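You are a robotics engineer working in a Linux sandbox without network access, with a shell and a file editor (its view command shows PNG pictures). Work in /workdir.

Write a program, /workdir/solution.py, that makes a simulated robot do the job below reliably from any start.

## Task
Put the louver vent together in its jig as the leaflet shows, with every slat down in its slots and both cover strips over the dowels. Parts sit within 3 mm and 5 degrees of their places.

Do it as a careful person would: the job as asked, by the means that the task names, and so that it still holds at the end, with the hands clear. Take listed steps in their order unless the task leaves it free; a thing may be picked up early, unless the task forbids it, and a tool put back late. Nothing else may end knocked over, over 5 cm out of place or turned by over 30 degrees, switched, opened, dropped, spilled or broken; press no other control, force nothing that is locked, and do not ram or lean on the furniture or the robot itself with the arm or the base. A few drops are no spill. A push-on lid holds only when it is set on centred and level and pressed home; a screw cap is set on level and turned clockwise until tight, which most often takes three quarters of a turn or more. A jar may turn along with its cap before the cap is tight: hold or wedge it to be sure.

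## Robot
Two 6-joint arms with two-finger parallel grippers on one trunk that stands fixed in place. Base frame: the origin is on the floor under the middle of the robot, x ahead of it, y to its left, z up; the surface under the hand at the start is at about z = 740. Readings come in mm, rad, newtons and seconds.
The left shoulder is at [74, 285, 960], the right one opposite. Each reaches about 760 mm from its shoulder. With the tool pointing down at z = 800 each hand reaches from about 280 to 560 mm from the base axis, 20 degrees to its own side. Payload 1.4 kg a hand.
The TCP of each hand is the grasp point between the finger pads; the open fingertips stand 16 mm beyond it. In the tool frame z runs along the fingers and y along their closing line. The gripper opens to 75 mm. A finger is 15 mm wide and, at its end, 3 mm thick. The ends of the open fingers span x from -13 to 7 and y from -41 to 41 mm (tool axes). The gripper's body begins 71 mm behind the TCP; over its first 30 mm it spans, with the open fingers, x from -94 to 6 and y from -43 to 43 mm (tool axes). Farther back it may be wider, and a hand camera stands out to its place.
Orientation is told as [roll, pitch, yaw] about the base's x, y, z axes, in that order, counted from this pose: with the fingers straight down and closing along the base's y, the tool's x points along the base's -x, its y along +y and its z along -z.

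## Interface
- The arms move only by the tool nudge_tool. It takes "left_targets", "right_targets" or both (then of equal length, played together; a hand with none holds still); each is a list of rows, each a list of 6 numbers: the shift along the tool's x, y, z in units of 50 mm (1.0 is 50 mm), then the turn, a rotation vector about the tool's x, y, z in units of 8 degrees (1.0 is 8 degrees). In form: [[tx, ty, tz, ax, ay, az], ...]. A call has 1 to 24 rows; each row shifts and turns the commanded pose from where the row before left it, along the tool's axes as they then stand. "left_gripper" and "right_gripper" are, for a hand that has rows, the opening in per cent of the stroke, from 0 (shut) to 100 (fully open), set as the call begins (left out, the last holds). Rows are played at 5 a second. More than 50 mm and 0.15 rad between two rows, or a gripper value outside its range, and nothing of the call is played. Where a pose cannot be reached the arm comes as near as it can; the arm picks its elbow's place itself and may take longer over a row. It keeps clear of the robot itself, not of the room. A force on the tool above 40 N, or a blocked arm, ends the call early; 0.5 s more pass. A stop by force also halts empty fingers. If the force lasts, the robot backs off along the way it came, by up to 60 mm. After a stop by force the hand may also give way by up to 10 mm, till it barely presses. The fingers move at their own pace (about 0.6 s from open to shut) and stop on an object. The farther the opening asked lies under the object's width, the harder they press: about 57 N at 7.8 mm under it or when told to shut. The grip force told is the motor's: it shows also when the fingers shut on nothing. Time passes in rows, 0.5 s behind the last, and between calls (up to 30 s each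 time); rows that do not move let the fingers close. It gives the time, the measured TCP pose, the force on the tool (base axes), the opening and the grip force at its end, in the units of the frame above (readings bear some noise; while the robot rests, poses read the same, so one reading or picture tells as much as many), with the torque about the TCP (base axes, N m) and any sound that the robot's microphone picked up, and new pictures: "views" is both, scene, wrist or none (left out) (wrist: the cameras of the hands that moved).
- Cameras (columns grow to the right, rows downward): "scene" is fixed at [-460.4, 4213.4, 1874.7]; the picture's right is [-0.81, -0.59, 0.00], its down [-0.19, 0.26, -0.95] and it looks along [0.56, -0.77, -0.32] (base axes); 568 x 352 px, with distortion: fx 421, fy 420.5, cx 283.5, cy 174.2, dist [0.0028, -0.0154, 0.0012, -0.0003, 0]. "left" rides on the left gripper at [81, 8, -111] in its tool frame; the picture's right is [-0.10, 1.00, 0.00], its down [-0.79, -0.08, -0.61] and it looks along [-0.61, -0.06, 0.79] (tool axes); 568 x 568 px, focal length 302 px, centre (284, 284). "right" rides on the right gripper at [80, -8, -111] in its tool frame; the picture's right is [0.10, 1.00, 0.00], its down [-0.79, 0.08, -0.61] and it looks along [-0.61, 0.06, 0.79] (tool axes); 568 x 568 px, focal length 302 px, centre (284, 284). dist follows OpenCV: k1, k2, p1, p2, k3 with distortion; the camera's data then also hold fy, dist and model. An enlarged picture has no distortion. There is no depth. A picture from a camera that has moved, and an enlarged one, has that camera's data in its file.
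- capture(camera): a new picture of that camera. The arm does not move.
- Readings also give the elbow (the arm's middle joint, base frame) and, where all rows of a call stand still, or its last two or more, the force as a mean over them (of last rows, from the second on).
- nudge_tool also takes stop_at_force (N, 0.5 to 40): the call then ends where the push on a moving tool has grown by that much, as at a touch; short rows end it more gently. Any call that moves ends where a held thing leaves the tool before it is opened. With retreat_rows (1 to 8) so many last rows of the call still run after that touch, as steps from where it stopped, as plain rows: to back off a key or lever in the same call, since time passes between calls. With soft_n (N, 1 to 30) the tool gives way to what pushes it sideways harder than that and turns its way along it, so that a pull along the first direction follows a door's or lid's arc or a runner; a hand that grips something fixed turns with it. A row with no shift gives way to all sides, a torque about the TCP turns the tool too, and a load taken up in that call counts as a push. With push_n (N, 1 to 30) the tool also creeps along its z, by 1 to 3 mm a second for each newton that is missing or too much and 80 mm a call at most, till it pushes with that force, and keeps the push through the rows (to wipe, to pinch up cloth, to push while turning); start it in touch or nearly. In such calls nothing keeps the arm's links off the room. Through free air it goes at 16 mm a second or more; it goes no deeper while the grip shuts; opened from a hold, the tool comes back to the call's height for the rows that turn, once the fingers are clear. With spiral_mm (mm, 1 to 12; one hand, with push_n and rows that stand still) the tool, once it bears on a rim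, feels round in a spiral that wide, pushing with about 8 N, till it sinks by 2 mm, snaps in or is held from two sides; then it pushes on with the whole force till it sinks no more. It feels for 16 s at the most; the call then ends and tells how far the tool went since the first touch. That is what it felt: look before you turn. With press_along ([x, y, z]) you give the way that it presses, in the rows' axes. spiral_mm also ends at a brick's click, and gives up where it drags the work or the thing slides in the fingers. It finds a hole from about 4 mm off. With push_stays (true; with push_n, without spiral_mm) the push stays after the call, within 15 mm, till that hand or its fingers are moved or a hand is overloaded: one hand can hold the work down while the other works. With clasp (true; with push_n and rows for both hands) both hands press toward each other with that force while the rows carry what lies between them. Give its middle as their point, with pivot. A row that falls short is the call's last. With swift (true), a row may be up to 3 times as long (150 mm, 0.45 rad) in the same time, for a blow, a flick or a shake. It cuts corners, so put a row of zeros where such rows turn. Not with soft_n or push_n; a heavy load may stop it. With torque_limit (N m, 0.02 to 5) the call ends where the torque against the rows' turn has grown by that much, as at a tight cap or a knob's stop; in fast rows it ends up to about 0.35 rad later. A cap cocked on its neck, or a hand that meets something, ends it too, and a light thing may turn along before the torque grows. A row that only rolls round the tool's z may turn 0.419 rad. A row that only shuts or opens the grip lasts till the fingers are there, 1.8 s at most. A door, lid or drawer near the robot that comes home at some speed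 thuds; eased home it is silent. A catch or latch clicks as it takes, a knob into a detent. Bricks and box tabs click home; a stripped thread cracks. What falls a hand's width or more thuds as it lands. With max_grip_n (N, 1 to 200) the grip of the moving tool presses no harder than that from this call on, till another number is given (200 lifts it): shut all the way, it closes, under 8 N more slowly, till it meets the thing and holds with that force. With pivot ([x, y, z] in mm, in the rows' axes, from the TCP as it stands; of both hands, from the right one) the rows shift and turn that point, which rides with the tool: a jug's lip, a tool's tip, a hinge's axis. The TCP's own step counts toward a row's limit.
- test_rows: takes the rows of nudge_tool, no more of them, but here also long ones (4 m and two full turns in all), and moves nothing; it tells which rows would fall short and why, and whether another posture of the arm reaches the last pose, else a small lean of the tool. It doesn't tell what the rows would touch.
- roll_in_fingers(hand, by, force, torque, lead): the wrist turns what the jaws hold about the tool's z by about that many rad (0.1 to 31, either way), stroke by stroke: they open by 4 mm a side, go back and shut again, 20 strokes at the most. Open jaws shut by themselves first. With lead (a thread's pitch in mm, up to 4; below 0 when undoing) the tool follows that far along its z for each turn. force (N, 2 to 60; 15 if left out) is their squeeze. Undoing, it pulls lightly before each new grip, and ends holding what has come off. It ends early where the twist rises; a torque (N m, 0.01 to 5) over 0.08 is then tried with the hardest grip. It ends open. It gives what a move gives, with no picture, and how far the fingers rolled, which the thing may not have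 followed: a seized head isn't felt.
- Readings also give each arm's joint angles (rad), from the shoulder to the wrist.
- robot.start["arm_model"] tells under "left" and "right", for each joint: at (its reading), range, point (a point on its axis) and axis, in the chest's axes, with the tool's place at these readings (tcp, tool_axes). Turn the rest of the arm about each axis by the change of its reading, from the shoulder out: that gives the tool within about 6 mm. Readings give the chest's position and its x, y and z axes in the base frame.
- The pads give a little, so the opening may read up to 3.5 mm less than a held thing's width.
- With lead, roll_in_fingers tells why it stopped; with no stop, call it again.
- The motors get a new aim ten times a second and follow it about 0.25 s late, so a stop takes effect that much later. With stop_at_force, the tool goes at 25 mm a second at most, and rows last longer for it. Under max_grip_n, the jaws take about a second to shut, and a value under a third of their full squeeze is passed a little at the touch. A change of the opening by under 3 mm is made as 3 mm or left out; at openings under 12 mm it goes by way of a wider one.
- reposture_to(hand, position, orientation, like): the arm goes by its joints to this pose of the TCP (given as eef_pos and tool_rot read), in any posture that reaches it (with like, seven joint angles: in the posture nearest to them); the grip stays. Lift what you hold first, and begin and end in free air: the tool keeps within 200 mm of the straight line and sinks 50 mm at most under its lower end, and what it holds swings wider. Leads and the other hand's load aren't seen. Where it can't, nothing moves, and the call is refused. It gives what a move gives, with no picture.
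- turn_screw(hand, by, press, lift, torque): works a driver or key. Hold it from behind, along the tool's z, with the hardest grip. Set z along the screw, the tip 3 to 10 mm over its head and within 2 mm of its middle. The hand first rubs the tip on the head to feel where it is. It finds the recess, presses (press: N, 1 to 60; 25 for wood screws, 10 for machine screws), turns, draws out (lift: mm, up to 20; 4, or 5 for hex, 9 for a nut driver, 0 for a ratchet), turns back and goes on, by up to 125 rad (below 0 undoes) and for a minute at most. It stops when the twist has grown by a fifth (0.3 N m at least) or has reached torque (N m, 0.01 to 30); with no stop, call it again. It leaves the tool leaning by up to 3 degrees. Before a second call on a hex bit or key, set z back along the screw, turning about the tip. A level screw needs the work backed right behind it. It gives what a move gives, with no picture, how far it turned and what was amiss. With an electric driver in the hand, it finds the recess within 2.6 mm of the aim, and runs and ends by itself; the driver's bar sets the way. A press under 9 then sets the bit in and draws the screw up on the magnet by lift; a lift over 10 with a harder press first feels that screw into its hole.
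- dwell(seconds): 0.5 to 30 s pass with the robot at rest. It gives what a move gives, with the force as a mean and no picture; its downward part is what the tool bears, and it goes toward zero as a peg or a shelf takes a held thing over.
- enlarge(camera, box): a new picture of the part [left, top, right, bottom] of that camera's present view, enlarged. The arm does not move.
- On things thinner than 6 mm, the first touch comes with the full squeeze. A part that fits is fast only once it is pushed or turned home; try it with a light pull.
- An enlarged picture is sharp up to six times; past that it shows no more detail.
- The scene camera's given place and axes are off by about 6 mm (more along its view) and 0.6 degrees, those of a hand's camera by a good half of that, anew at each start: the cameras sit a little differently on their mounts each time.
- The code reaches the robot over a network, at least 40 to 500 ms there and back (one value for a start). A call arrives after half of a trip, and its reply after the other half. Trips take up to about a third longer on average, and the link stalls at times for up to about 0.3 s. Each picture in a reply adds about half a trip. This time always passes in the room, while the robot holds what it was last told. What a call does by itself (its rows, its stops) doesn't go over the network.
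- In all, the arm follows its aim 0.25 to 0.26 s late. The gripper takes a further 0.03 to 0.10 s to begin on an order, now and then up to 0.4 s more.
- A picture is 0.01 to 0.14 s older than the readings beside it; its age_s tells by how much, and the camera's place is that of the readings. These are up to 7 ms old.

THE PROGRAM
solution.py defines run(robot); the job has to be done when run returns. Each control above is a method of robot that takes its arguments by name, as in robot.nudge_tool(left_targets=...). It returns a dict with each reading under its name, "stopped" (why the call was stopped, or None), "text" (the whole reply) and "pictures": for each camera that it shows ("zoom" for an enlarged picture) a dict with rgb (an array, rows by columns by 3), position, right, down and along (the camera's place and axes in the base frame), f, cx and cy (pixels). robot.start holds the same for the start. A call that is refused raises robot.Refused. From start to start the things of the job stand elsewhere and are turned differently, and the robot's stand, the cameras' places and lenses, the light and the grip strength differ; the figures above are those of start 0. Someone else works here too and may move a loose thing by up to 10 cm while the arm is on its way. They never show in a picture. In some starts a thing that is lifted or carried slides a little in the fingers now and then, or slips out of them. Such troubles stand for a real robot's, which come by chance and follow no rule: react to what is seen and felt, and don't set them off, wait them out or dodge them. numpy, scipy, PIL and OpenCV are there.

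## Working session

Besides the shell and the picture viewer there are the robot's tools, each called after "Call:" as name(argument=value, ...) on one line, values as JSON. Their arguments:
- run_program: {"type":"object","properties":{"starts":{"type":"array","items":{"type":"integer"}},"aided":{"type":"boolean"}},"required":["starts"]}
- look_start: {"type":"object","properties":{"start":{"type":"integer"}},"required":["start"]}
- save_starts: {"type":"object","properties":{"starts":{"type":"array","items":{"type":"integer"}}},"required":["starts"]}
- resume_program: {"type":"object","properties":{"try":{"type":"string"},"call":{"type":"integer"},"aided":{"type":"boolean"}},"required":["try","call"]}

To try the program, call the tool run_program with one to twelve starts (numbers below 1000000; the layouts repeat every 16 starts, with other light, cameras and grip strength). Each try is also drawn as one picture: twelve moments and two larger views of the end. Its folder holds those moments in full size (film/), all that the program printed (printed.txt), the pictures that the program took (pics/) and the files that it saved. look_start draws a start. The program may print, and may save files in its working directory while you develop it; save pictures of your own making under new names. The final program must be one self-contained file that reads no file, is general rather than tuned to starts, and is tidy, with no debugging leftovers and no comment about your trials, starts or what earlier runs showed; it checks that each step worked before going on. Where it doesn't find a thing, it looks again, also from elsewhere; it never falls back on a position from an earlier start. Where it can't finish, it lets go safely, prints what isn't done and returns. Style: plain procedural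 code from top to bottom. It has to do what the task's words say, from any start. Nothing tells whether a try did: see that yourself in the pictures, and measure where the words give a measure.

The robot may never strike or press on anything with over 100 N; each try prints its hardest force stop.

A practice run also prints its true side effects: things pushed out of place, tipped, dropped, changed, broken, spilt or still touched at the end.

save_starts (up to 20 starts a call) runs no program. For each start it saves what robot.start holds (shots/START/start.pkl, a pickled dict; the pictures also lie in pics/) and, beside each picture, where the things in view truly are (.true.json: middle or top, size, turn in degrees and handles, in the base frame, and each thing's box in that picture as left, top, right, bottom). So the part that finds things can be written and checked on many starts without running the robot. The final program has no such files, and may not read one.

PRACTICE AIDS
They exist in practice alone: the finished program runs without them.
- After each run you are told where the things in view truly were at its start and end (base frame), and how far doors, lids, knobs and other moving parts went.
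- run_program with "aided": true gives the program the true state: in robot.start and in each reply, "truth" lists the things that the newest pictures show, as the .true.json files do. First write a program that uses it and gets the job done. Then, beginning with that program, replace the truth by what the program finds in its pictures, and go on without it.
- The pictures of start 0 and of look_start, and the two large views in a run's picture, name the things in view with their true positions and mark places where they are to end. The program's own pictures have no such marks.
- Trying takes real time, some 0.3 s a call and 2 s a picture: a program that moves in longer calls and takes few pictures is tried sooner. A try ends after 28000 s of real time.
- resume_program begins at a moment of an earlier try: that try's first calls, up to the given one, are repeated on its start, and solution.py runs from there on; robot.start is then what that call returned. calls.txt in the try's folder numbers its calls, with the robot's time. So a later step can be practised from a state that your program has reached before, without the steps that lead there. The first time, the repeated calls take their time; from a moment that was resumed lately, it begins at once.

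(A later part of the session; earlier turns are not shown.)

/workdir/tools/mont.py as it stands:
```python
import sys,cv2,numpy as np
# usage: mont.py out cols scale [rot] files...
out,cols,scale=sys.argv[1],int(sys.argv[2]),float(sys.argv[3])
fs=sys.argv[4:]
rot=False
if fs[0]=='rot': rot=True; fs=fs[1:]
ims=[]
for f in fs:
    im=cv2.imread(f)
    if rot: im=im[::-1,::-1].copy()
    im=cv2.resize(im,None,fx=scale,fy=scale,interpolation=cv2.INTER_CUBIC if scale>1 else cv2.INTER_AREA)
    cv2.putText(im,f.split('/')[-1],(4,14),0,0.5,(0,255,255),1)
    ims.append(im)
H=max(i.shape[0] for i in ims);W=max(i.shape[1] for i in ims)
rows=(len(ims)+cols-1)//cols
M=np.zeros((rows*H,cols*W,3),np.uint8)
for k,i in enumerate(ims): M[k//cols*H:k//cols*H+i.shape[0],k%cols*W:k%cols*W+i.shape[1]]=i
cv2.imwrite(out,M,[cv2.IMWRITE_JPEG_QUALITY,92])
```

```bash
cd /workdir; cat tools/base.py tools/aik.py tools/vis.py
```

```text
import numpy as np, cv2, pickle, time
from scipy.spatial.transform import Rotation as Rot
R0=np.diag([-1.,1.,-1.])
def rot_of(rpy): return Rot.from_euler('xyz',rpy).as_matrix()@R0
def rdeg(r,p,y): return rot_of(np.radians([r,p,y]))
def pose(r,h): return np.array(r[h+'_eef_pos'],float), rot_of(r[h+'_tool_rot'])
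def rows_between(p0,Ra,p1,Rb,step=40.,astep=0.13):
    rv=Rot.from_matrix(Ra.T@Rb).as_rotvec()
    n=int(max(1,np.ceil(np.linalg.norm(p1-p0)/step),np.ceil(np.linalg.norm(rv)/astep)))
    rows=[];R=Ra.copy()
    for i in range(n):
        d=R.T@((p1-p0)/n)
        rows.append(list(d/50)+list(np.degrees(rv/n)/8))
        R=R@Rot.from_rotvec(rv/n).as_matrix()
    return [[float(v) for v in r] for r in rows]
import sys; sys.path.insert(0,'tools')
from vis import *
from kin import Arm,IDX,pose,rdeg
def arm_of(start,hand):
    m=start['arm_model'][hand]
    pt=np.array(m['point'])[IDX]+start['chest position'];ax=unit(np.array(m['axis'])[IDX])
    T=frame(np.array(m['tcp'])+start['chest position'],Rot.from_matrix(np.array(m['tool_axes']).T).as_matrix())
    wrist=pt[5]+ax[5]*((pt[4]-pt[5])@ax[5])
    a=dict(base=pt[0,:2],shoulder=np.array([np.linalg.norm(pt[1,:2]-pt[0,:2]),pt[1,2]]),links=np.linalg.norm(np.diff(np.vstack([pt[1:4],wrist]),axis=0),axis=1),
           wrist=put(inv(T),wrist),zero=np.zeros(6),sign=np.ones(6),rng=np.array(m['range'])[IDX])
    side=np.cross([0,0,1],unit(np.r_[pt[1,:2]-pt[0,:2],0]));link=unit(wrist-pt[3])
    a['sign']=np.sign([ax[0,2],ax[1]@side,ax[2]@side,ax[3]@side,ax[4]@np.cross(link,side),ax[5]@T[:3,2]])
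    a['zero']=np.array(m['at'])[IDX]-joints(a,T[None])[0][0]
    return a
def joints(a,T):
    W=T[:,:3,3]+T[:,:3,:3]@a['wrist'];d=W[:,:2]-a['base'];az=np.arctan2(d[:,1],d[:,0])
    u=np.c_[np.cos(az),np.sin(az),0*az];n=np.cross([0,0,1],u);z=T[:,:3,2]
    lean=np.arcsin(np.clip((z*n).sum(1),-1,1));dip=np.arctan2(-z[:,2],(z*u).sum(1))
    l1,l2,l3=a['links']
    r=np.hypot(*d.T)-a['shoulder'][0]-l3*np.cos(dip);h=W[:,2]-a['shoulder'][1]+l3*np.sin(dip)
    D=np.hypot(r,h);bend=np.arccos(np.clip((D*D-l1*l1-l2*l2)/(2*l1*l2),-1,1))
    upper=-np.arctan2(h,r)-np.arctan2(l2*np.sin(bend),l1+l2*np.cos(bend))
    m=n-z*np.sin(lean)[:,None];roll=np.arctan2((T[:,:3,0]*m).sum(1),(T[:,:3,1]*m).sum(1))
    q=np.c_[az,upper,bend,dip-upper-bend,lean,roll]*a['sign']+a['zero']
    return q,l1+l2-D
if __name__=='__main__':
    st=pickle.load(open('shots/0/start.pkl','rb'))
    for h in ('left','right'):
        a=arm_of(st,h);A=Arm(st,h);print(a)
        q=A.at+np.random.uniform(-.5,.5,(3,6));T=np.array([frame(*A.fk(x)) for x in q]);print(np.round(joints(a,T)[0]-q,3))
import numpy as np, cv2, pickle
from scipy.spatial.transform import Rotation as Rot
from scipy.spatial import ConvexHull
from scipy.ndimage import gaussian_filter1d
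def unit(v): v=np.asarray(v,float); return v/np.linalg.norm(v,axis=-1,keepdims=True)
def frame(p=(0,0,0),R=np.eye(3)):
    T=np.eye(4);T[:3,:3]=R;T[:3,3]=p;return T
def turn(v): return Rot.from_rotvec(v).as_matrix()
def flat(x,y,z,yaw): return frame((x,y,z),turn([0,0,yaw]))
def inv(T): return frame(-T[:3,:3].T@T[:3,3],T[:3,:3].T)
def put(T,P): return np.asarray(P,float)@T[:3,:3].T+T[:3,3]
def twist(d): return frame(d[:3],turn(d[3:]))
def untwist(T): return np.r_[T[:3,3],Rot.from_matrix(T[:3,:3]).as_rotvec()]
def hull(V):
    E=ConvexHull(np.array(V,float)).equations
    return E[np.unique(np.round(E,4),axis=0,return_index=True)[1]]
def box(x0,x1,y0,y1,z0,z1): return hull([(x,y,z) for x in (x0,x1) for y in (y0,y1) for z in (z0,z1)])
def prism(xz,y0,y1): return hull([(x,y,z) for x,z in xz for y in (y0,y1)])
def line(a,b,n,w=1.):
    a,b=np.array(a,float),np.array(b,float)
    t=(np.arange(n)+.5)/n
    t=t*(1-2/max(np.linalg.norm(b-a),4))+1/max(np.linalg.norm(b-a),4)
    return np.c_[a+t[:,None]*(b-a),np.tile(unit(b-a),(n,1)),np.full(n,w)]
def loop(pts,ns,w=1.): return np.vstack([line(pts[i],pts[(i+1)%len(pts)],ns[i],w) for i in range(len(pts)) if ns[i]])
def ring(c,r,n=12,w=1.):
    t=np.arange(n)*2*np.pi/n
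    return np.c_[np.array(c)+r*np.c_[np.cos(t),np.sin(t),0*t],-np.sin(t),np.cos(t),0*t,np.full(n,w)]
G=dict(hb=12.,ax=121.,ay=169.,lw=16.,lx=44.,ly=44.,lh=12.,px=81.,py=129.,ph=3.,bx=140.,by=188.,
       s0=-88.,pitch=28.,sw=9.,sd=10.,slant=35.,sz=-16.,sh=130.,lap=0.,hr=5.6,hx=149.,
       rsh=82.,rhx=101.,rhr=5.6,cr=6.,cx=149.,len=168.,wid=19.)
def jig_model(G):
    E=[];S=[]
    hb,ax,ay,w,lx,ly,lh=[G[k] for k in 'hb ax ay lw lx ly lh'.split()]
    for sx in (-1,1):
        for sy in (-1,1):
            o=[(ax,ay),(ax-lx,ay),(ax-lx,ay+w),(ax+w,ay+w),(ax+w,ay-ly),(ax,ay-ly)]
            for z in (hb,hb+lh): E.append(loop([(sx*x,sy*y,z) for x,y in o],[6,3,8,8,3,6]))
            for x,y in o[1:]: E.append(line((sx*x,sy*y,hb),(sx*x,sy*y,hb+lh),2))
            S+=[box(sx*(ax-lx),sx*(ax+w),sy*ay,sy*(ay+w),hb,hb+lh),box(sx*ax,sx*(ax+w),sy*(ay-ly),sy*(ay+w),hb,hb+lh)]
    px,py=G['px'],G['py']
    E.append(loop([(px,py,hb+G['ph']),(-px,py,hb+G['ph']),(-px,-py,hb+G['ph']),(px,-py,hb+G['ph'])],[10,16,10,16],.5))
    px,py=G['bx'],G['by']
    E.append(loop([(px,py,hb),(-px,py,hb),(-px,-py,hb),(px,-py,hb)],[10,16,10,16],.5))
    return np.vstack(E),S
def stile_model(G,side):
    L,W,sh,lap=G['len'],G['wid'],G['sh'],G['lap']
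    t=np.tan(np.radians(G['slant']));yi=W-G['sd'];zb=G['sz']
    E=[line((-sh,-W,19),(sh,-W,19),26),line((-L,-W,-19),(L,-W,-19),16,.5),line((-L,W,-19),(L,W,-19),16,.5)]
    for s in (-1,1):
        E+=[line((s*sh,-W,19),(s*sh,W,19),6),loop([(s*sh,-W,lap),(s*L,-W,lap),(s*L,W,lap),(s*sh,W,lap)],[5,6,5,0]),ring((s*G['hx'],0,lap),G['hr'])]
        for y in (-W,W): E+=[line((s*sh,y,lap),(s*sh,y,19),3),line((s*L,y,-19),(s*L,y,lap),3)]
    S=[box(-L,L,-W,yi,-19,lap),box(-sh,sh,-W,yi,-19,19),box(-L,L,-W,W,-19,zb),box(-L,-sh,-W,W,-19,lap),box(sh,L,-W,W,-19,lap)]
    prev=(-sh,-sh)
    for k in range(8):
        a=G['s0']+k*G['pitch']-G['sw']/2;b=a+G['sw'];d=(19-zb)*t
        E+=[line((prev[0],W,19),(a,W,19),3),loop([(a,W,19),(a,yi,19),(b,yi,19),(b,W,19)],[2,2,2,0]),line((a,W,19),(a-d,W,zb),4),line((b,W,19),(b-d,W,zb),4),line((a-d,W,zb),(b-d,W,zb),1)]
        S.append(prism([(prev[0],19),(a,19),(a-d,zb),(prev[1],zb)],yi,W));prev=(b,b-d)
    E.append(line((prev[0],W,19),(sh,W,19),3));S.append(prism([(prev[0],19),(sh,19),(sh,zb),(prev[1],zb)],yi,W))
    E=np.vstack(E);E[:,[1,4]]*=side
    return E,[s*[1,side,1,1] for s in S]
def rail_model(G):
    sh=G['rsh']
    E=[loop([(120,19,19),(-120,19,19),(-120,-19,19),(120,-19,19)],[24,6,24,6])]
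    for s in (-1,1):
        E+=[ring((s*G['rhx'],0,19),G['rhr']),loop([(s*sh,-19,0),(s*120,-19,0),(s*120,19,0),(s*sh,19,0)],[4,4,4,0]),line((-sh,s*19,-19),(sh,s*19,-19),10,.5)]
        for y in (-19,19): E+=[line((s*sh,y,0),(s*sh,y,-19),3),line((s*120,y,19),(s*120,y,0),3)]
    return np.vstack(E),[box(-120,120,-19,19,0,19),box(-sh,sh,-19,19,-19,19)]
def bar_model(a,b,c,n):
    E=[loop([(a,b,z),(-a,b,z),(-a,-b,z),(a,-b,z)],[n,max(2,int(b/3))]*2) for z in (c,-c)]
    E+=[line((x,y,-c),(x,y,c),max(2,int(c/3))) for x in (-a,a) for y in (-b,b)]
    return np.vstack(E),[box(-a,a,-b,b,-c,c)]
def strip_model(G):
    E,S=bar_model(168,17,6,28)
    return np.vstack([E]+[ring((s*G['cx'],0,6),G['cr']) for s in (-1,1)]),S
def blocked(C,P,solids,shrink=.3):
    """True where the sight line from C to P passes through a solid."""
    hit=np.zeros(len(P),bool);D=P-C
    for E in solids:
        num=-(E[:,:3]@C+E[:,3]+shrink);den=D@E[:,:3].T
        with np.errstate(divide='ignore',invalid='ignore'): t=num/den
        lo=np.where(den<0,t,0).max(1);hi=np.where(den>=0,t,1).min(1)
        hit|=lo<np.minimum(hi,1)
    return hit
def view_of(pic):
    M=Rot.from_matrix(np.c_[pic['right'],pic['down'],pic['along']]).as_matrix()
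    im=np.log(pic['rgb'].astype(np.float32)+12)
    return dict(T=frame(pic['position'],M),f=pic['f'],c=np.array([pic['cx'],pic['cy']])-.5,im=im,rgb=pic['rgb'])
def project(v,Pc): return v['f']*Pc[:,:2]/np.maximum(Pc[:,2:],1)+v['c']
def sample(im,uv):
    s=uv.shape[:-1];uv=uv.reshape(s[0],-1,2).astype(np.float32)
    return cv2.remap(im,uv[...,0],uv[...,1],cv2.INTER_LINEAR,borderMode=cv2.BORDER_REPLICATE).reshape(s+im.shape[2:])
def hand_mask(pic,hand,width):
    """rough mask"""
    m=np.zeros((568,568),np.uint8)
    pts=np.array([(205,240),(222,262),(222,385),(280,385),(352,380),(352,240),(372,235),(505,372),(535,405),(470,500),(430,568),(150,568),(100,470),(45,395),(60,360)])
    cv2.fillPoly(m,[pts],1)
    if pic['f']>310:
        k=pic['f']/301.9
        m=cv2.warpAffine(m,np.array([[k,0,pic['cx']-284*k],[0,k,pic['cy']-284*k]]),(568,568))
    return m
def edge_points(v,Tc,things,own):
    """visible edge samples of things[own] for camera Tc; things: list of (T,(E,S))"""
    T,(E,S)=things[own]
    P=put(T,E[:,:3]);Ci=inv(Tc);Pc=put(Ci,P);uv=project(v,Pc)
    ok=(Pc[:,2]>30)&(uv>4).all(1)&(uv<563).all(1)
    ok[ok]=v['mask'][uv[ok,1].astype(int),uv[ok,0].astype(int)]==0
    for T2,(E2,S2) in things:
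        if ok.any(): ok[ok]=~blocked(put(inv(T2),Tc[:3,3]),put(inv(T2),P[ok]),S2)
    idx=np.flatnonzero(ok)
    Pc=Pc[idx];uv=uv[idx]
    tan=project(v,Pc+.5*E[idx,3:6]@(Ci@T)[:3,:3].T)-uv
    ln=np.linalg.norm(tan,axis=1);good=ln>.12*.5*v['f']/Pc[:,2]
    tan=tan[good]/ln[good,None]
    return idx[good],Pc[good],uv[good],np.c_[-tan[:,1],tan[:,0]]
def jacobian(v,Pc,n):
    """shift along n, in pixels, for a twist of the points in camera axes"""
    g=np.c_[n,-(n*Pc[:,:2]).sum(1)/Pc[:,2]]*v['f']/Pc[:,2:]
    return np.c_[g,np.cross(Pc,g)]
def profiles(im,uv,n,reach,sig=.9):
    d=np.arange(-reach-3,reach+3.1,.5)
    t=np.c_[n[:,1],-n[:,0]]
    pr=sum(sample(im,uv[:,None]+s*t[:,None]+d[None,:,None]*n[:,None]) for s in (-1.5,0,1.5))/3
    g=gaussian_filter1d(pr,sig*2,axis=1,order=1)[:,6:-6]*2
    return np.sqrt((g*g).reshape(len(uv),g.shape[1],-1).mean(2))
def peaks(g,reach,k=4,floor=.012):
    top=np.zeros_like(g);m=(g[:,1:-1]>g[:,:-2])&(g[:,1:-1]>=g[:,2:])&(g[:,1:-1]>floor)
    top[:,1:-1]=np.where(m,g[:,1:-1],0)
    j=np.clip(np.argsort(-top,axis=1)[:,:k],1,g.shape[1]-2);i=np.arange(len(g))[:,None]
    a,b,c=g[i,j-1],g[i,j],g[i,j+1]
    off=(j+np.clip(.5*(a-c)/np.minimum(a-2*b+c,-1e-9),-.5,.5))*.5-reach
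    s=top[i,j]
    return off,s*s/(s*s+.04**2)
def soft(off,w,d,sig):
    e=w*np.exp(-.5*((off-d[:,None])/sig)**2)
    tot=e.sum(1)
    return (e*off).sum(1)/np.maximum(tot,1e-12),tot/(tot+.15)
def draw(v,Tc,things,scale=1,mask=False):
    im=cv2.resize(v['rgb'][...,::-1].copy(),None,fx=scale,fy=scale,interpolation=cv2.INTER_CUBIC)
    for k in range(len(things)):
        idx,Pc,uv,n=edge_points(v,Tc,things,k)
        for p,q in zip((uv+.5)*scale-.5,n):
            t=np.array([q[1],-q[0]])*1.2*scale
            cv2.line(im,tuple(((p-t)*16).astype(int)),tuple(((p+t)*16).astype(int)),(0,255,0),1,cv2.LINE_AA,4)
    return im
def search(off,w,wt,J,root,reach,rng,n=500):
    """best twist within the prior root@N(0,1), by annealed sampling of the linearised edge score"""
    A=(J@root).astype(np.float32);m=A.shape[1];grid=np.arange(-reach,reach+.1,.5,dtype=np.float32)
    base=np.arange(len(A))*(len(grid)+2)
    spread=float(np.sqrt((A*A).sum(1).mean()))
    Z=rng.standard_normal((4*n,m));Z[0]=0
    sig=max(spread/3,1.)
    while True:
        table=np.pad((w[:,:,None]*np.exp(-.5*((off[:,:,None]-grid)/sig)**2)).max(1)*wt[:,None],((0,0),(1,1))).astype(np.float32).ravel()
        for _ in range(2):
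            k=np.clip(np.rint((Z.astype(np.float32)@A.T+reach)*2).astype(np.int32)+1,0,len(grid)+1)
            score=table[k+base].sum(1)-1.*(Z*Z).sum(1)
            best=Z[np.argsort(-score)[:n//20]]
            step=np.linalg.cholesky(np.linalg.inv(A.T@A/len(A)/sig**2*m/2+np.eye(m)*4))
            Z=np.repeat(best,20,0)+rng.standard_normal((n//20*20,m))@step.T*rng.uniform(.2,1.2,(n//20*20,1));Z[::20]=best
        if sig<=1.: return root@best[0]
        sig=max(sig/1.7,1.)
```

```bash
cd /workdir; cat tools/cal2.py tools/cal3.py tools/cal1.py tools/kin.py; cat tools/G.json; cat solution.py; cat shots/0/pics/000_left.true.json | head -c 3000
```

```text
import sys,json; sys.path.insert(0,'tools')
from cal1 import *
import vis
rng=np.random.default_rng(0)
def models(G):
    return dict(jig=jig_model(G),sA=stile_model(G,1),sB=stile_model(G,-1),rail=rail_model(G),strip=strip_model(G),slat=bar_model(91.5,3,18,16))
G.update(ax=122,ay=170,lx=48,ly=48,px=83,py=131)
try: G.update(json.load(open('tools/G.json')))
except Exception: pass
runs=['005_start16','005_start32']
F=[]
for run in runs:
    f=frames(run);J,Ts=pickle.load(open(f'runs/{run}/init.pkl','rb'))
    for v,T in zip(f,Ts):
        v['Tc']=T;v['run']=run
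    F+=f
r=np.radians
obj=[['jig',J],['sA',flat(470,347,759,r(6))],['sB',flat(518,438,759,r(-3))],['rail',flat(579,-222,759,r(-93))],['rail',flat(713,-287,759,r(75))],['strip',flat(470,503,746,0)],['strip',flat(543,595,746,r(-9))]]
for k in range(8): obj.append(['slat',flat(311.2+27.8*k,-199+3.3*k,766,r(-83.2))])
prior=[o[1].copy() for o in obj]
try:
    Tcs,obj=pickle.load(open('tools/cal2.pkl','rb'))
    for v,T in zip(F,Tcs): v['Tc']=T
except Exception: pass
keys=[k for k in G if k not in('len','wid')]
def gather(v,things,reach):
    out=[]
    for k in range(len(things)):
        idx,Pc,uv,n=edge_points(v,v['Tc'],things,k)
        if len(idx)<5: continue
        off,w=peaks(profiles(v['im'],uv,n,reach),reach,6 if reach>8 else 3)
        out.append((k,idx,Pc,n,off,w,things[k][1][0][idx,6]))
    return out
for it,mode in enumerate(sys.argv[1]):
    M=models(G);things=[(T,M[n]) for n,T in obj]
    if mode in 'SR':
        for v in F:
            reach=24 if mode=='S' else 10
            g=gather(v,things,reach)
            if not g: continue
            Jm=np.vstack([jacobian(v,a[2],a[3]) for a in g])
            d=search(np.vstack([a[4] for a in g]),np.vstack([a[5] for a in g]),np.concatenate([a[6] for a in g]),Jm,np.diag([4,4,4,.02,.02,.02])*(1 if mode=='S' else .5),reach,rng)
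            v['Tc']=v['Tc']@inv(twist(d))
        continue
    sig={'a':3,'b':1.8,'c':1.,'d':.6}[mode]
    dM=[models({**G,k:G[k]+.1}) for k in keys]
    ng=len(keys);no=3*len(obj);N=ng+no+6*len(F);H=np.zeros((N,N));b=np.zeros(N);tot=0;cnt=0;rs=[]
    for fi,v in enumerate(F):
        Ci=inv(v['Tc']);sup=0;nn=0
        for k,idx,Pc,n,off,w,wt in gather(v,things,8):
            Jc=jacobian(v,Pc,n);T=obj[k][1];R=(Ci@T)[:3,:3];E=M[obj[k][0]][0]
            Jg=np.stack([(((m[obj[k][0]][0][idx,:3]-E[idx,:3])/.1)@R.T*Jc[:,:3]).sum(1) for m in dM],1)
            gl=Jc[:,:3]@R;Jo=np.c_[gl[:,:2],np.cross(E[idx,:3],gl)[:,2]]
            d,c=soft(off,w,np.zeros(len(idx)),sig);W=c*wt/sig**2
            cols=np.r_[np.arange(ng),ng+3*k+np.arange(3),ng+no+6*fi+np.arange(6)];A=np.c_[Jg,Jo,Jc]
            H[np.ix_(cols,cols)]+=A.T@(A*W[:,None]);b[cols]+=A.T@(W*d);sup+=c.sum();nn+=len(c);rs.append(d[c>.5])
        v['sup']=sup/max(nn,1);s=slice(ng+no+6*fi,ng+no+6*fi+6);v['H']=H[s,s].copy()
        H[s,s]+=np.diag(1/np.array([5,5,5,.02,.02,.02])**2)
    H[:ng,:ng]+=np.eye(ng)/4
    for k in range(len(obj)):
        s=slice(ng+3*k,ng+3*k+3);Wp=np.diag(1/np.array([.3,.3,.005] if k else [20,20,.1])**2)
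        H[s,s]+=Wp;b[s]+=Wp@untwist(inv(obj[k][1])@prior[k])[[0,1,5]]
    x=np.linalg.solve(H,b)*1.4
    for j,k in enumerate(keys): G[k]+=x[j]
    for k in range(len(obj)): d=x[ng+3*k:ng+3*k+3];obj[k][1]=obj[k][1]@flat(d[0],d[1],0,d[2])
    for fi,v in enumerate(F): v['Tc']=v['Tc']@inv(twist(x[ng+no+6*fi:ng+no+6*fi+6]))
    print(mode,round(np.mean([v['sup'] for v in F]),3),np.concatenate(rs).std().round(3),end='; ')
print({k:round(float(x),2) for k,x in G.items()});print(np.round([v['sup'] for v in F],2))
json.dump(G,open('tools/G.json','w'));pickle.dump(([v['Tc'] for v in F],obj),open('tools/cal2.pkl','wb'))
pickle.dump([{k:v[k] for k in ('Tc','T','hand','run','sup','H','f')}|{'q':v['r'][v['hand']+'_joint angles'],'r':{k:x for k,x in v['r'].items() if k not in('pictures','truth')}} for v in F],open('tools/poses.pkl','wb'))
M=models(G);things=[(T,M[n]) for n,T in obj]
cv2.imwrite('view/a.jpg',np.vstack([np.hstack([draw(F[k],F[k]['Tc'],things) for k in ks]) for ks in ((3,15,50),(32,35,34))]))
import sys; sys.path.insert(0,'tools')
from vis import *
from kin import Arm,IDX,pose
np.set_printoptions(precision=2,suppress=True,linewidth=170)
st=pickle.load(open('shots/0/start.pkl','rb'))
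P=pickle.load(open('tools/poses.pkl','rb'))
def basis(arm,q,C):
    """columns: camera twist (camera axes) per joint turn; gravity torques"""
    p,R,J,Pj=arm.fk(q,True);A=J[3:].T
    B=np.vstack([C[:3,:3].T@np.cross(A,C[:3,3]-Pj).T,C[:3,:3].T@A.T])
    coms=[(1,(Pj[1]+Pj[2])/2,1.3),(2,(Pj[2]+Pj[3])/2,1.0),(3,(Pj[3]+Pj[5])/2,.45),(4,Pj[5],.4),(5,p+R@[-25,0,-85],.75)]
    tau=np.zeros(6)
    for l,c,m in coms:
        for j in range(l+1): tau[j]+=A[j]@np.cross(c-Pj[j],[0,0,-9.81*m])/1000
    return B,tau
runs=sorted({p['run'] for p in P})
def feats(arm,p,kind):
    q=np.array(p['q'])[IDX];B,tau=basis(arm,q,p['T']);p['tau']=tau;p['B']=B
    X=[B]+[np.eye(6)*(p['run']==r) for r in runs];s=[np.full(6,.04)]+[np.array([3,3,3,.008,.008,.008])]*len(runs)
    if 'g' in kind: X.append(B*tau);s.append(np.array([.01,.01,.01,.03,.03,.03]))
    if 's' in kind: X.append(B*np.tanh(tau/.05));s.append(np.full(6,.01))
    if 'k' in kind: X.append(B*(q-arm.at));s.append(np.full(6,.02))
    if 'b' in kind:
        C=p['T'];X.append(np.r_[np.c_[C[:3,:3].T,C[:3,:3].T@np.cross(np.eye(3),C[:3,3]-arm.pt[0]).T],np.c_[np.zeros((3,3)),C[:3,:3].T]]);s.append(np.array([3,3,3,.01,.01,.01]))
    if 'n' in kind: X+=[B*np.sin(q),B*np.cos(q)];s+=[np.full(6,.02)]*2
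    return np.hstack(X),np.concatenate(s)
if __name__=='__main__':
  for h in ('left','right'):
    arm=Arm(st,h)
    for kind in sys.argv[1].split(','):
        good=[p for p in P if p['hand']==h and p['sup']>.68]
        X=[];Y=[]
        for p in good: x,s=feats(arm,p,kind);X.append(x);Y.append(untwist(inv(p['T'])@p['Tc']))
        w=np.tile([1,1,1,250,250,250],len(good));X=np.vstack(X)*s*w[:,None];Y=np.concatenate(Y)*w
        z=np.linalg.solve(X.T@X+np.eye(len(s)),X.T@Y);r=((Y-X@z)/w).reshape(-1,6);th=z*s
        print(h,kind,len(good),'res',r[:,:3].std(0),np.degrees(r[:,3:].std(0)),'off',np.degrees(th[:6]),'rest',np.degrees(th[6+6*len(runs):]))
    print('mount',th[6:9],np.degrees(th[9:12]),th[12:15],np.degrees(th[15:18]))
    for p in P:
        if p['hand']==h and p['sup']<=.68: p['Tc']=p['T']@twist(feats(arm,p,kind)[0]@th)
  if len(sys.argv)>2:
    T,obj=pickle.load(open('tools/cal2.pkl','rb'));pickle.dump(([p['Tc'] for p in P],obj),open('tools/cal2.pkl','wb'))
import sys; sys.path.insert(0,'tools')
from vis import *
from scipy.spatial import cKDTree
from scipy.optimize import least_squares
def redness(v):
    r,g,b=cv2.split(cv2.GaussianBlur(v['im'],(0,0),.7)); return r-2*g+b
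def frames(run):
    L=pickle.load(open(f'runs/{run}/log.pkl','rb'));out=[];last=None
    for r in L:
        if 'left_eef_pos' in r: last=r
        for c,p in r.get('pictures',{}).items():
            h=c if c!='zoom' else out[-1]['hand']
            v=view_of(p);v['hand']=h;v['r']=last;v['mask']=hand_mask(p,h,75);v['truth']=r.get('truth');out.append(v)
    return out
def red_pts(v):
    m=(redness(v)>.4)&(v['mask']==0);yy,xx=np.nonzero(m)
    uv=np.c_[xx,yy][::5].astype(float)
    return np.c_[(uv-v['c'])/v['f'],np.ones(len(uv))]
def ldist(P):
    x,y=np.abs(P[:,0]),np.abs(P[:,1])
    def bd(x0,x1,y0,y1): return np.hypot(np.maximum(0,np.maximum(x0-x,x-x1)),np.maximum(0,np.maximum(y0-y,y-y1)))
    return np.minimum(bd(77,137,172,182),bd(124,134,125,185))
def hit(T,D,z):
    d=D@T[:3,:3].T;t=(z-T[2,3])/np.minimum(d[:,2],-1e-3);return T[:3,3]+t[:,None]*d
if __name__=='__main__':
  for run in ['005_start0','005_start16','005_start32']:
    F=frames(run)
    for v in F: v['D']=red_pts(v)
    def res(x):
        J=inv(flat(x[0],x[1],0,x[2]));o=[]
        for v in F:
            d=x[3:9] if v['hand']=='left' else x[9:15]
            P=put(J,hit(v['T']@twist(d),v['D'],760));o.append(np.minimum(ldist(P),100))
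        return np.r_[np.concatenate(o),x[3:6],x[9:12]]
    x=np.r_[420,80,0,np.zeros(12)]
    for s in (20,8,3): x=least_squares(res,x,loss='cauchy',f_scale=s,x_scale=[1,1,.003]+[1,1,1,.003,.003,.003]*2,max_nfev=25).x
    print(run,np.round(x[:2]),np.degrees(x[2]),np.round(x[3:6]),np.round(np.degrees(x[6:9]),1),np.round(x[9:12]),np.round(np.degrees(x[12:15]),1),np.median(res(x)))
    J=flat(x[0],x[1],740,x[2]);Ts=[]
    for v in F:
        T0=v['T']@twist(x[3:9] if v['hand']=='left' else x[9:15])
        def r1(d): return np.r_[np.minimum(ldist(put(inv(J),hit(T0@twist(d),v['D'],760))),100),d[:3]*1.5,d[3:]*300]
        d=np.zeros(6)
        for s in (10,3): d=least_squares(r1,d,loss='cauchy',f_scale=s,x_scale=[1,1,1,.003,.003,.003],max_nfev=25).x
        Ts.append(T0@twist(d))
    pickle.dump((J,Ts),open(f'runs/{run}/init.pkl','wb'))
  cv2.imwrite('view/a.jpg',np.hstack([draw(F[k],Ts[k],[(J,jig_model(G))]) for k in (3,15,50)]))
import numpy as np, pickle
from scipy.spatial.transform import Rotation as Rot
from base import *
IDX=[0,1,3,4,5,6]
def expm(a,t):
    K=np.array([[0,-a[2],a[1]],[a[2],0,-a[0]],[-a[1],a[0],0]])
    return np.eye(3)+np.sin(t)*K+(1-np.cos(t))*K@K
class Arm:
    def __init__(s,start,h):
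        m=start['arm_model'][h]; c=np.array(start['chest position'])
        s.at=np.array(m['at'])[IDX]; s.rng=np.array(m['range'])[IDX]
        s.pt=np.array(m['point'])[IDX]+c; s.ax=np.array(m['axis'])[IDX]; s.ax/=np.linalg.norm(s.ax,axis=1)[:,None]
        s.p=np.array(m['tcp'])+c; s.R=Rot.from_matrix(np.array(m['tool_axes']).T).as_matrix()
    def fk(s,q,jac=False):
        R=np.eye(3);t=np.zeros(3);A=[];P=[]
        for i in range(6):
            A.append(R@s.ax[i]);P.append(R@s.pt[i]+t)
            E=expm(s.ax[i],q[i]-s.at[i])
            t=t+R@(s.pt[i]-E@s.pt[i]);R=R@E
        p=R@s.p+t
        if jac:
            A=np.array(A);P=np.array(P)
            return p,R@s.R,np.vstack([np.cross(A,p-P).T,A.T]),P
        return p,R@s.R
    def ik(s,p,R,q=None,it=60):
        q=(s.at if q is None else q).copy()
        for _ in range(it):
            a,B,J,_=s.fk(q,True)
            e=np.r_[p-a,300*Rot.from_matrix(R@B.T).as_rotvec()]
            if np.abs(e).max()<0.05: break
            J=J*np.array([1,1,1,300,300,300])[:,None]
            dq=np.linalg.solve(J.T@J+25*np.eye(6),J.T@e)
            dq*=min(1,0.4/np.abs(dq).max())
            q=np.clip(q+dq,s.rng[:,0],s.rng[:,1])
        return q,np.linalg.norm(e)
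{"hb": 12.60724594948995, "ax": 120.753816800747, "ay": 169.20552376543367, "lw": 17.080631605279585, "lx": 51.60451531571339, "ly": 50.383053545195274, "lh": 12.789575682820564, "px": 81.05406394534573, "py": 129.02913577094142, "ph": 2.888557580342086, "bx": 141.7269145179775, "by": 190.09914075753733, "s0": -92.28780244742096, "pitch": 30.539648102038207, "sw": 9.182985991478, "sd": 10.068996440451956, "slant": 40.090080344437574, "sz": -13.661529480743877, "sh": 129.94375241810124, "lap": -0.06209663355951326, "hr": 4.9104611119086705, "hx": 149.0173887795508, "rsh": 81.6719170401879, "rhx": 101.13810574104356, "rhr": 4.896756730061477, "cr": 5.100389744411174, "cx": 148.94545868576267, "len": 168.0, "wid": 19.0}import numpy as np, cv2, pickle, time
from scipy.spatial.transform import Rotation as Rot
R0=np.diag([-1.,1.,-1.])
def rot_of(rpy): return Rot.from_euler('xyz',rpy).as_matrix()@R0
def rdeg(r,p,y): return rot_of(np.radians([r,p,y]))
def pose(r,h): return np.array(r[h+'_eef_pos'],float), rot_of(r[h+'_tool_rot'])
def rows_between(p0,Ra,p1,Rb,step=40.,astep=0.13):
    rv=Rot.from_matrix(Ra.T@Rb).as_rotvec()
    n=int(max(1,np.ceil(np.linalg.norm(p1-p0)/step),np.ceil(np.linalg.norm(rv)/astep)))
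    rows=[];R=Ra.copy()
    for i in range(n):
        d=R.T@((p1-p0)/n)
        rows.append(list(d/50)+list(np.degrees(rv/n)/8))
        R=R@Rot.from_rotvec(rv/n).as_matrix()
    return [[float(v) for v in r] for r in rows]
import os
LOG=[]
def run(robot):
    print(os.getcwd(), os.path.exists('/workdir/NOTES.md'), os.cpu_count())
    st={'r':robot.start}
    def go(h,p,R,views='wrist',**k):
        p=np.array(p,float)
        rows=rows_between(*pose(st['r'],h),p,R,48,0.145)+[[0.]*6]*2
        while rows:
            r=robot.nudge_tool(**{h+'_targets':rows[:24]},**({'views':views} if len(rows)<=24 and views else {}),**k)
            rows=rows[24:]
        st['r']=r;LOG.append(r)
        return r
    def zoom(h,box): LOG.append(robot.enlarge(camera=h,box=box))
    def Rx(d): return Rot.from_euler('x',d,degrees=True).as_matrix()
    go('right',[400,-100,900],rdeg(0,0,0),None)
    go('left',[400,180,1050],Rx(-62)@rdeg(0,0,-90))
    go('right',[400,-100,900],rdeg(0,0,90),None);LOG.append(robot.capture(camera='left'))
    go('right',[400,-100,900],rdeg(0,0,-70),None,right_gripper=0);LOG.append(robot.capture(camera='left'))
    go('left',[400,300,900],rdeg(0,0,0),None)
    go('left',[365,420,815],rdeg(0,20,0),left_gripper=100)
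    go('left',[390,503,800],rdeg(0,20,0));zoom('left',[190,0,380,190]);zoom('left',[190,100,380,290])
    go('left',[430,445,820],rdeg(0,20,0));zoom('left',[190,0,380,190]);zoom('left',[190,100,380,290])
    go('right',[380,-360,850],rdeg(0,0,0),right_gripper=100);zoom('right',[190,60,380,250])
    go('right',[340,-350,850],rdeg(0,-35,-20));zoom('right',[190,60,380,250])
    go('right',[440,-330,850],rdeg(0,0,90))
    go('right',[400,-290,850],Rx(30)@rdeg(0,0,90))
    go('right',[330,-190,880],rdeg(0,0,0))
    # friction and stiffness
    go('left',[420,130,800],rdeg(0,0,0),None,left_gripper=0)
    def step(rows,**k):
        r=robot.nudge_tool(left_targets=[[float(x) for x in w] for w in rows],**k);st['r']=r;return r
    for ax in range(3):
        p0=np.array(st['r']['left_eef_pos']);o=[]
        for s in [1]*7+[-1]*14+[1]*7:
            w=np.zeros(6);w[ax]=s/50;r=step([w]);o.append(round((np.array(r['left_eef_pos'])-p0)[ax],1))
        print('axis',ax,[float(x) for x in o])
    rng=np.random.default_rng(0)
    for amp in (0,6,12):
        es=[]
        for k in range(5):
            d=rng.normal(size=3);d*=15/np.linalg.norm(d)
            step([np.r_[d/50,0,0,0]]);rows=[np.r_[-d/50,0,0,0]];last=np.zeros(3)
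            if amp:
                for j in range(13):
                    a=amp*(1-j/12);o=a*np.array([[1,1,1],[-1,-1,1],[1,-1,-1],[-1,1,-1]][j%4])*.7;rows.append(np.r_[(o-last)/50,0,0,0]);last=o
            r=step(rows);es.append(r['left_eef_pos']+list(np.degrees(r['left_tool_rot'])))
        print('dither',amp,np.std(es,0).round(2))
    r=step([[0,0,.1,0,0,0]]*4)
    for k in range(14):
        r=step([[0,0,.08,0,0,0],[0]*6,[0]*6]);print(r['left_eef_pos'],r['left_tool_rot'],r.get('left_mean force'),r['stopped'])
    for k in range(6):
        r=step([[0,.06,0,0,0,0],[0]*6,[0]*6]);print(r['left_eef_pos'],r['left_tool_rot'],r.get('left_mean force'),r['stopped'])
    step([[0,0,-1,0,0,0]]*2)
    pickle.dump(LOG,open('log.pkl','wb'))
{"time_s": 0.0, "things": [{"name": "slotted stile", "centre": [470.0, 347.0, 759.0], "size": [336.0, 38.0, 38.0], "yaw": 6.0, "tilt": 0, "foot_top_z": [740.0, 778.0], "box": [483, 183, 568, 382]}, {"name": "short rail", "centre": [579.0, -222.0, 759.0], "size": [240.0, 38.0, 38.0], "yaw": -93.0, "tilt": 0, "foot_top_z": [740.0, 778.0], "box": [45, 352, 119, 384]}, {"name": "cover strip", "centre": [470.0, 503.0, 746.0], "size": [336.0, 34.0, 12.0], "yaw": 0.0, "tilt": 0, "foot_top_z": [740.0, 752.0]}, {"name": "slotted stile", "centre": [518.0, 438.0, 759.0], "size": [336.0, 38.0, 38.0], "yaw": -3.0, "tilt": 0, "foot_top_z": [740.0, 778.0], "box": [511, 300, 568, 403]}, {"name": "short rail", "centre": [713.0, -287.0, 759.0], "size": [240.0, 38.0, 38.0], "yaw": 75.0, "tilt": 0, "foot_top_z": [740.0, 778.0], "box": [44, 393, 80, 424]}, {"name": "cover strip", "centre": [543.0, 595.0, 746.0], "size": [336.0, 34.0, 12.0], "yaw": -9.0, "tilt": 0, "foot_top_z": [740.0, 752.0]}, {"name": "louver slat", "centre": [311.0, -199.0, 766.0], "size": [36.0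, 183.0, 6.0], "yaw": -179.0, "tilt": 90, "foot_top_z": [748.0, 784.0], "box": [0, 193, 156, 230]}, {"name": "louver slat", "centre": [339.0, -195.0, 766.0], "size": [36.0, 183.0, 6.0], "yaw": -179.0, "tilt": 90, "foot_top_z": [748.0, 784.0], "box": [0, 217, 166, 255]}, {"name": "louver slat", "centre": [367.0, -192.0, 766.0], "size": [36.0, 183.0, 6.0], "yaw": -179.0, "tilt": 90, "foot_top_z": [748.0, 784.0], "box": [15, 238, 175, 276]}, {"name": "louver slat", "centre": [395.0, -189.0, 766.0], "size": [36.0, 183.0, 6.0], "yaw": -179.0, "tilt": 90, "foot_top_z": [748.0, 784.0], "box": [30, 258, 182, 294]}, {"name": "louver slat", "centre": [423.0, -186.0, 766.0], "size": [36.0, 183.0, 6.0], "yaw": -179.0, "tilt": 90, "foot_top_z": [748.0, 784.0], "box": [44, 277, 189, 311]}, {"name": "louver slat", "centre": [450.0, -182.0, 766.0], "size": [36.0, 183.0, 6.0], "yaw": -179.0, "tilt": 90, "foot_top_z": [748.0, 784.0], "box": [57, 298, 172, 327]}, {"name": "louver slat", "centre": [478.0, -179.0, 766.0], "size": [36.0, 183.0, 6.0], "yaw": -179.0, "tilt": 90, "foot_top_z": [748.0, 784.0], "box": [69, 317, 154, 342]}, {"name": "louver slat", "centre": [506.0, -176.0, 766.0], "size": [36.0, 183.0, 6.0], "yaw": -179.0, "tilt": 90, "foot_top_z": [748.0, 784.0], "box": [80, 335, 136, 355]}, {"name": "dowel", "centre": [350.0, -348.0, 774.0], "size": [10.0, 10.0, 58.0], "yaw": -123.0, "tilt": 0, "foot_top_z": [745.0, 803.0]}, {"name": "dowel", "centre": [388.0, -373.0, 774.0], "size": [10.0, 10.0, 58.0], "yaw": -123.0, "tilt": 0, "foot_top_z": [745.0, 803.0]}]}
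```

```bash
cd /workdir; python3 tools/mont.py view/a.jpg 2 1.0 start0/pics/000_left.png start0/pics/000_right.png; ls start0/pics runs/005_start0 runs/005_start0/film | head -40
```

```text
runs/005_start0:
calls.txt
film
film.png
init.pkl
log.pkl
pics
printed.txt
solution.py

runs/005_start0/film:
00_0s.png
01_12s.png
02_23s.png
03_41s.png
04_53s.png
05_65s.png
06_75s.png
07_88s.png
08_100s.png
09_121s.png
10_137s.png
11_151s.png

start0/pics:
000_left.json
000_left.png
000_right.json
000_right.png
000_scene.json
000_scene.png
```

View /workdir/view/a.jpg

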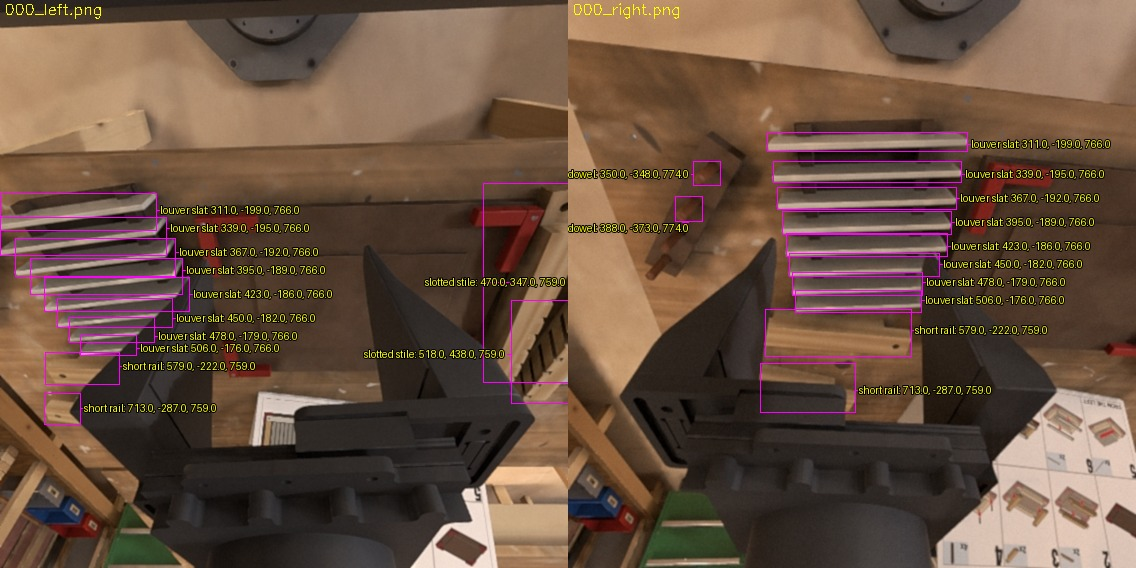

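```bash
cd /workdir; cat > solution.py <<'EOF'
import numpy as np, cv2, pickle, time
from scipy.spatial.transform import Rotation as Rot
R0=np.diag([-1.,1.,-1.])
def rot_of(rpy): return Rot.from_euler('xyz',rpy).as_matrix()@R0
def rdeg(r,p,y): return rot_of(np.radians([r,p,y]))
def pose(r,h): return np.array(r[h+'_eef_pos'],float), rot_of(r[h+'_tool_rot'])
def rows_between(p0,Ra,p1,Rb,step=40.,astep=0.13):
    rv=Rot.from_matrix(Ra.T@Rb).as_rotvec()
    n=int(max(1,np.ceil(np.linalg.norm(p1-p0)/step),np.ceil(np.linalg.norm(rv)/astep)))
    rows=[];R=Ra.copy()
    for i in range(n):
        d=R.T@((p1-p0)/n)
        rows.append(list(d/50)+list(np.degrees(rv/n)/8))
        R=R@Rot.from_rotvec(rv/n).as_matrix()
    return [[float(v) for v in r] for r in rows]
def run(robot):
    st={'r':robot.start};LOG=[robot.start]
    def go(h,p,R,views='wrist',**k):
        p=np.array(p,float)
        rows=rows_between(*pose(st['r'],h),p,R,48,0.145)+[[0.]*6]*3
        while rows:
            r=robot.nudge_tool(**{h+'_targets':rows[:24]},**({'views':views} if len(rows)<=24 and views else {}),**k)
            rows=rows[24:]
        st['r']=r;LOG.append(r)
        if 'reach' in r['text'] or r['stopped']: print('short',h,p)
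    go('right',[330,-280,1000],rdeg(0,0,0),None,right_gripper=0)
    go('left',[340,100,1000],rdeg(0,5,0),left_gripper=0)
    go('left',[480,140,980],rdeg(0,-10,-10))
    go('left',[420,170,980],rdeg(0,10,55))
    go('left',[440,330,980],rdeg(0,10,-65))
    go('left',[450,480,980],rdeg(0,10,20))
    go('left',[340,440,1020],rdeg(0,10,0))
    go('right',[350,0,1000],rdeg(0,0,25))
    go('right',[440,-140,980],rdeg(0,10,85))
    go('right',[500,-260,1000],rdeg(0,-5,0))
    go('right',[420,-300,980],rdeg(0,10,-55))
    go('right',[310,-260,1020],rdeg(0,15,0))
    pickle.dump(LOG,open('log.pkl','wb'))
EOF
```

```text
(no output)
```

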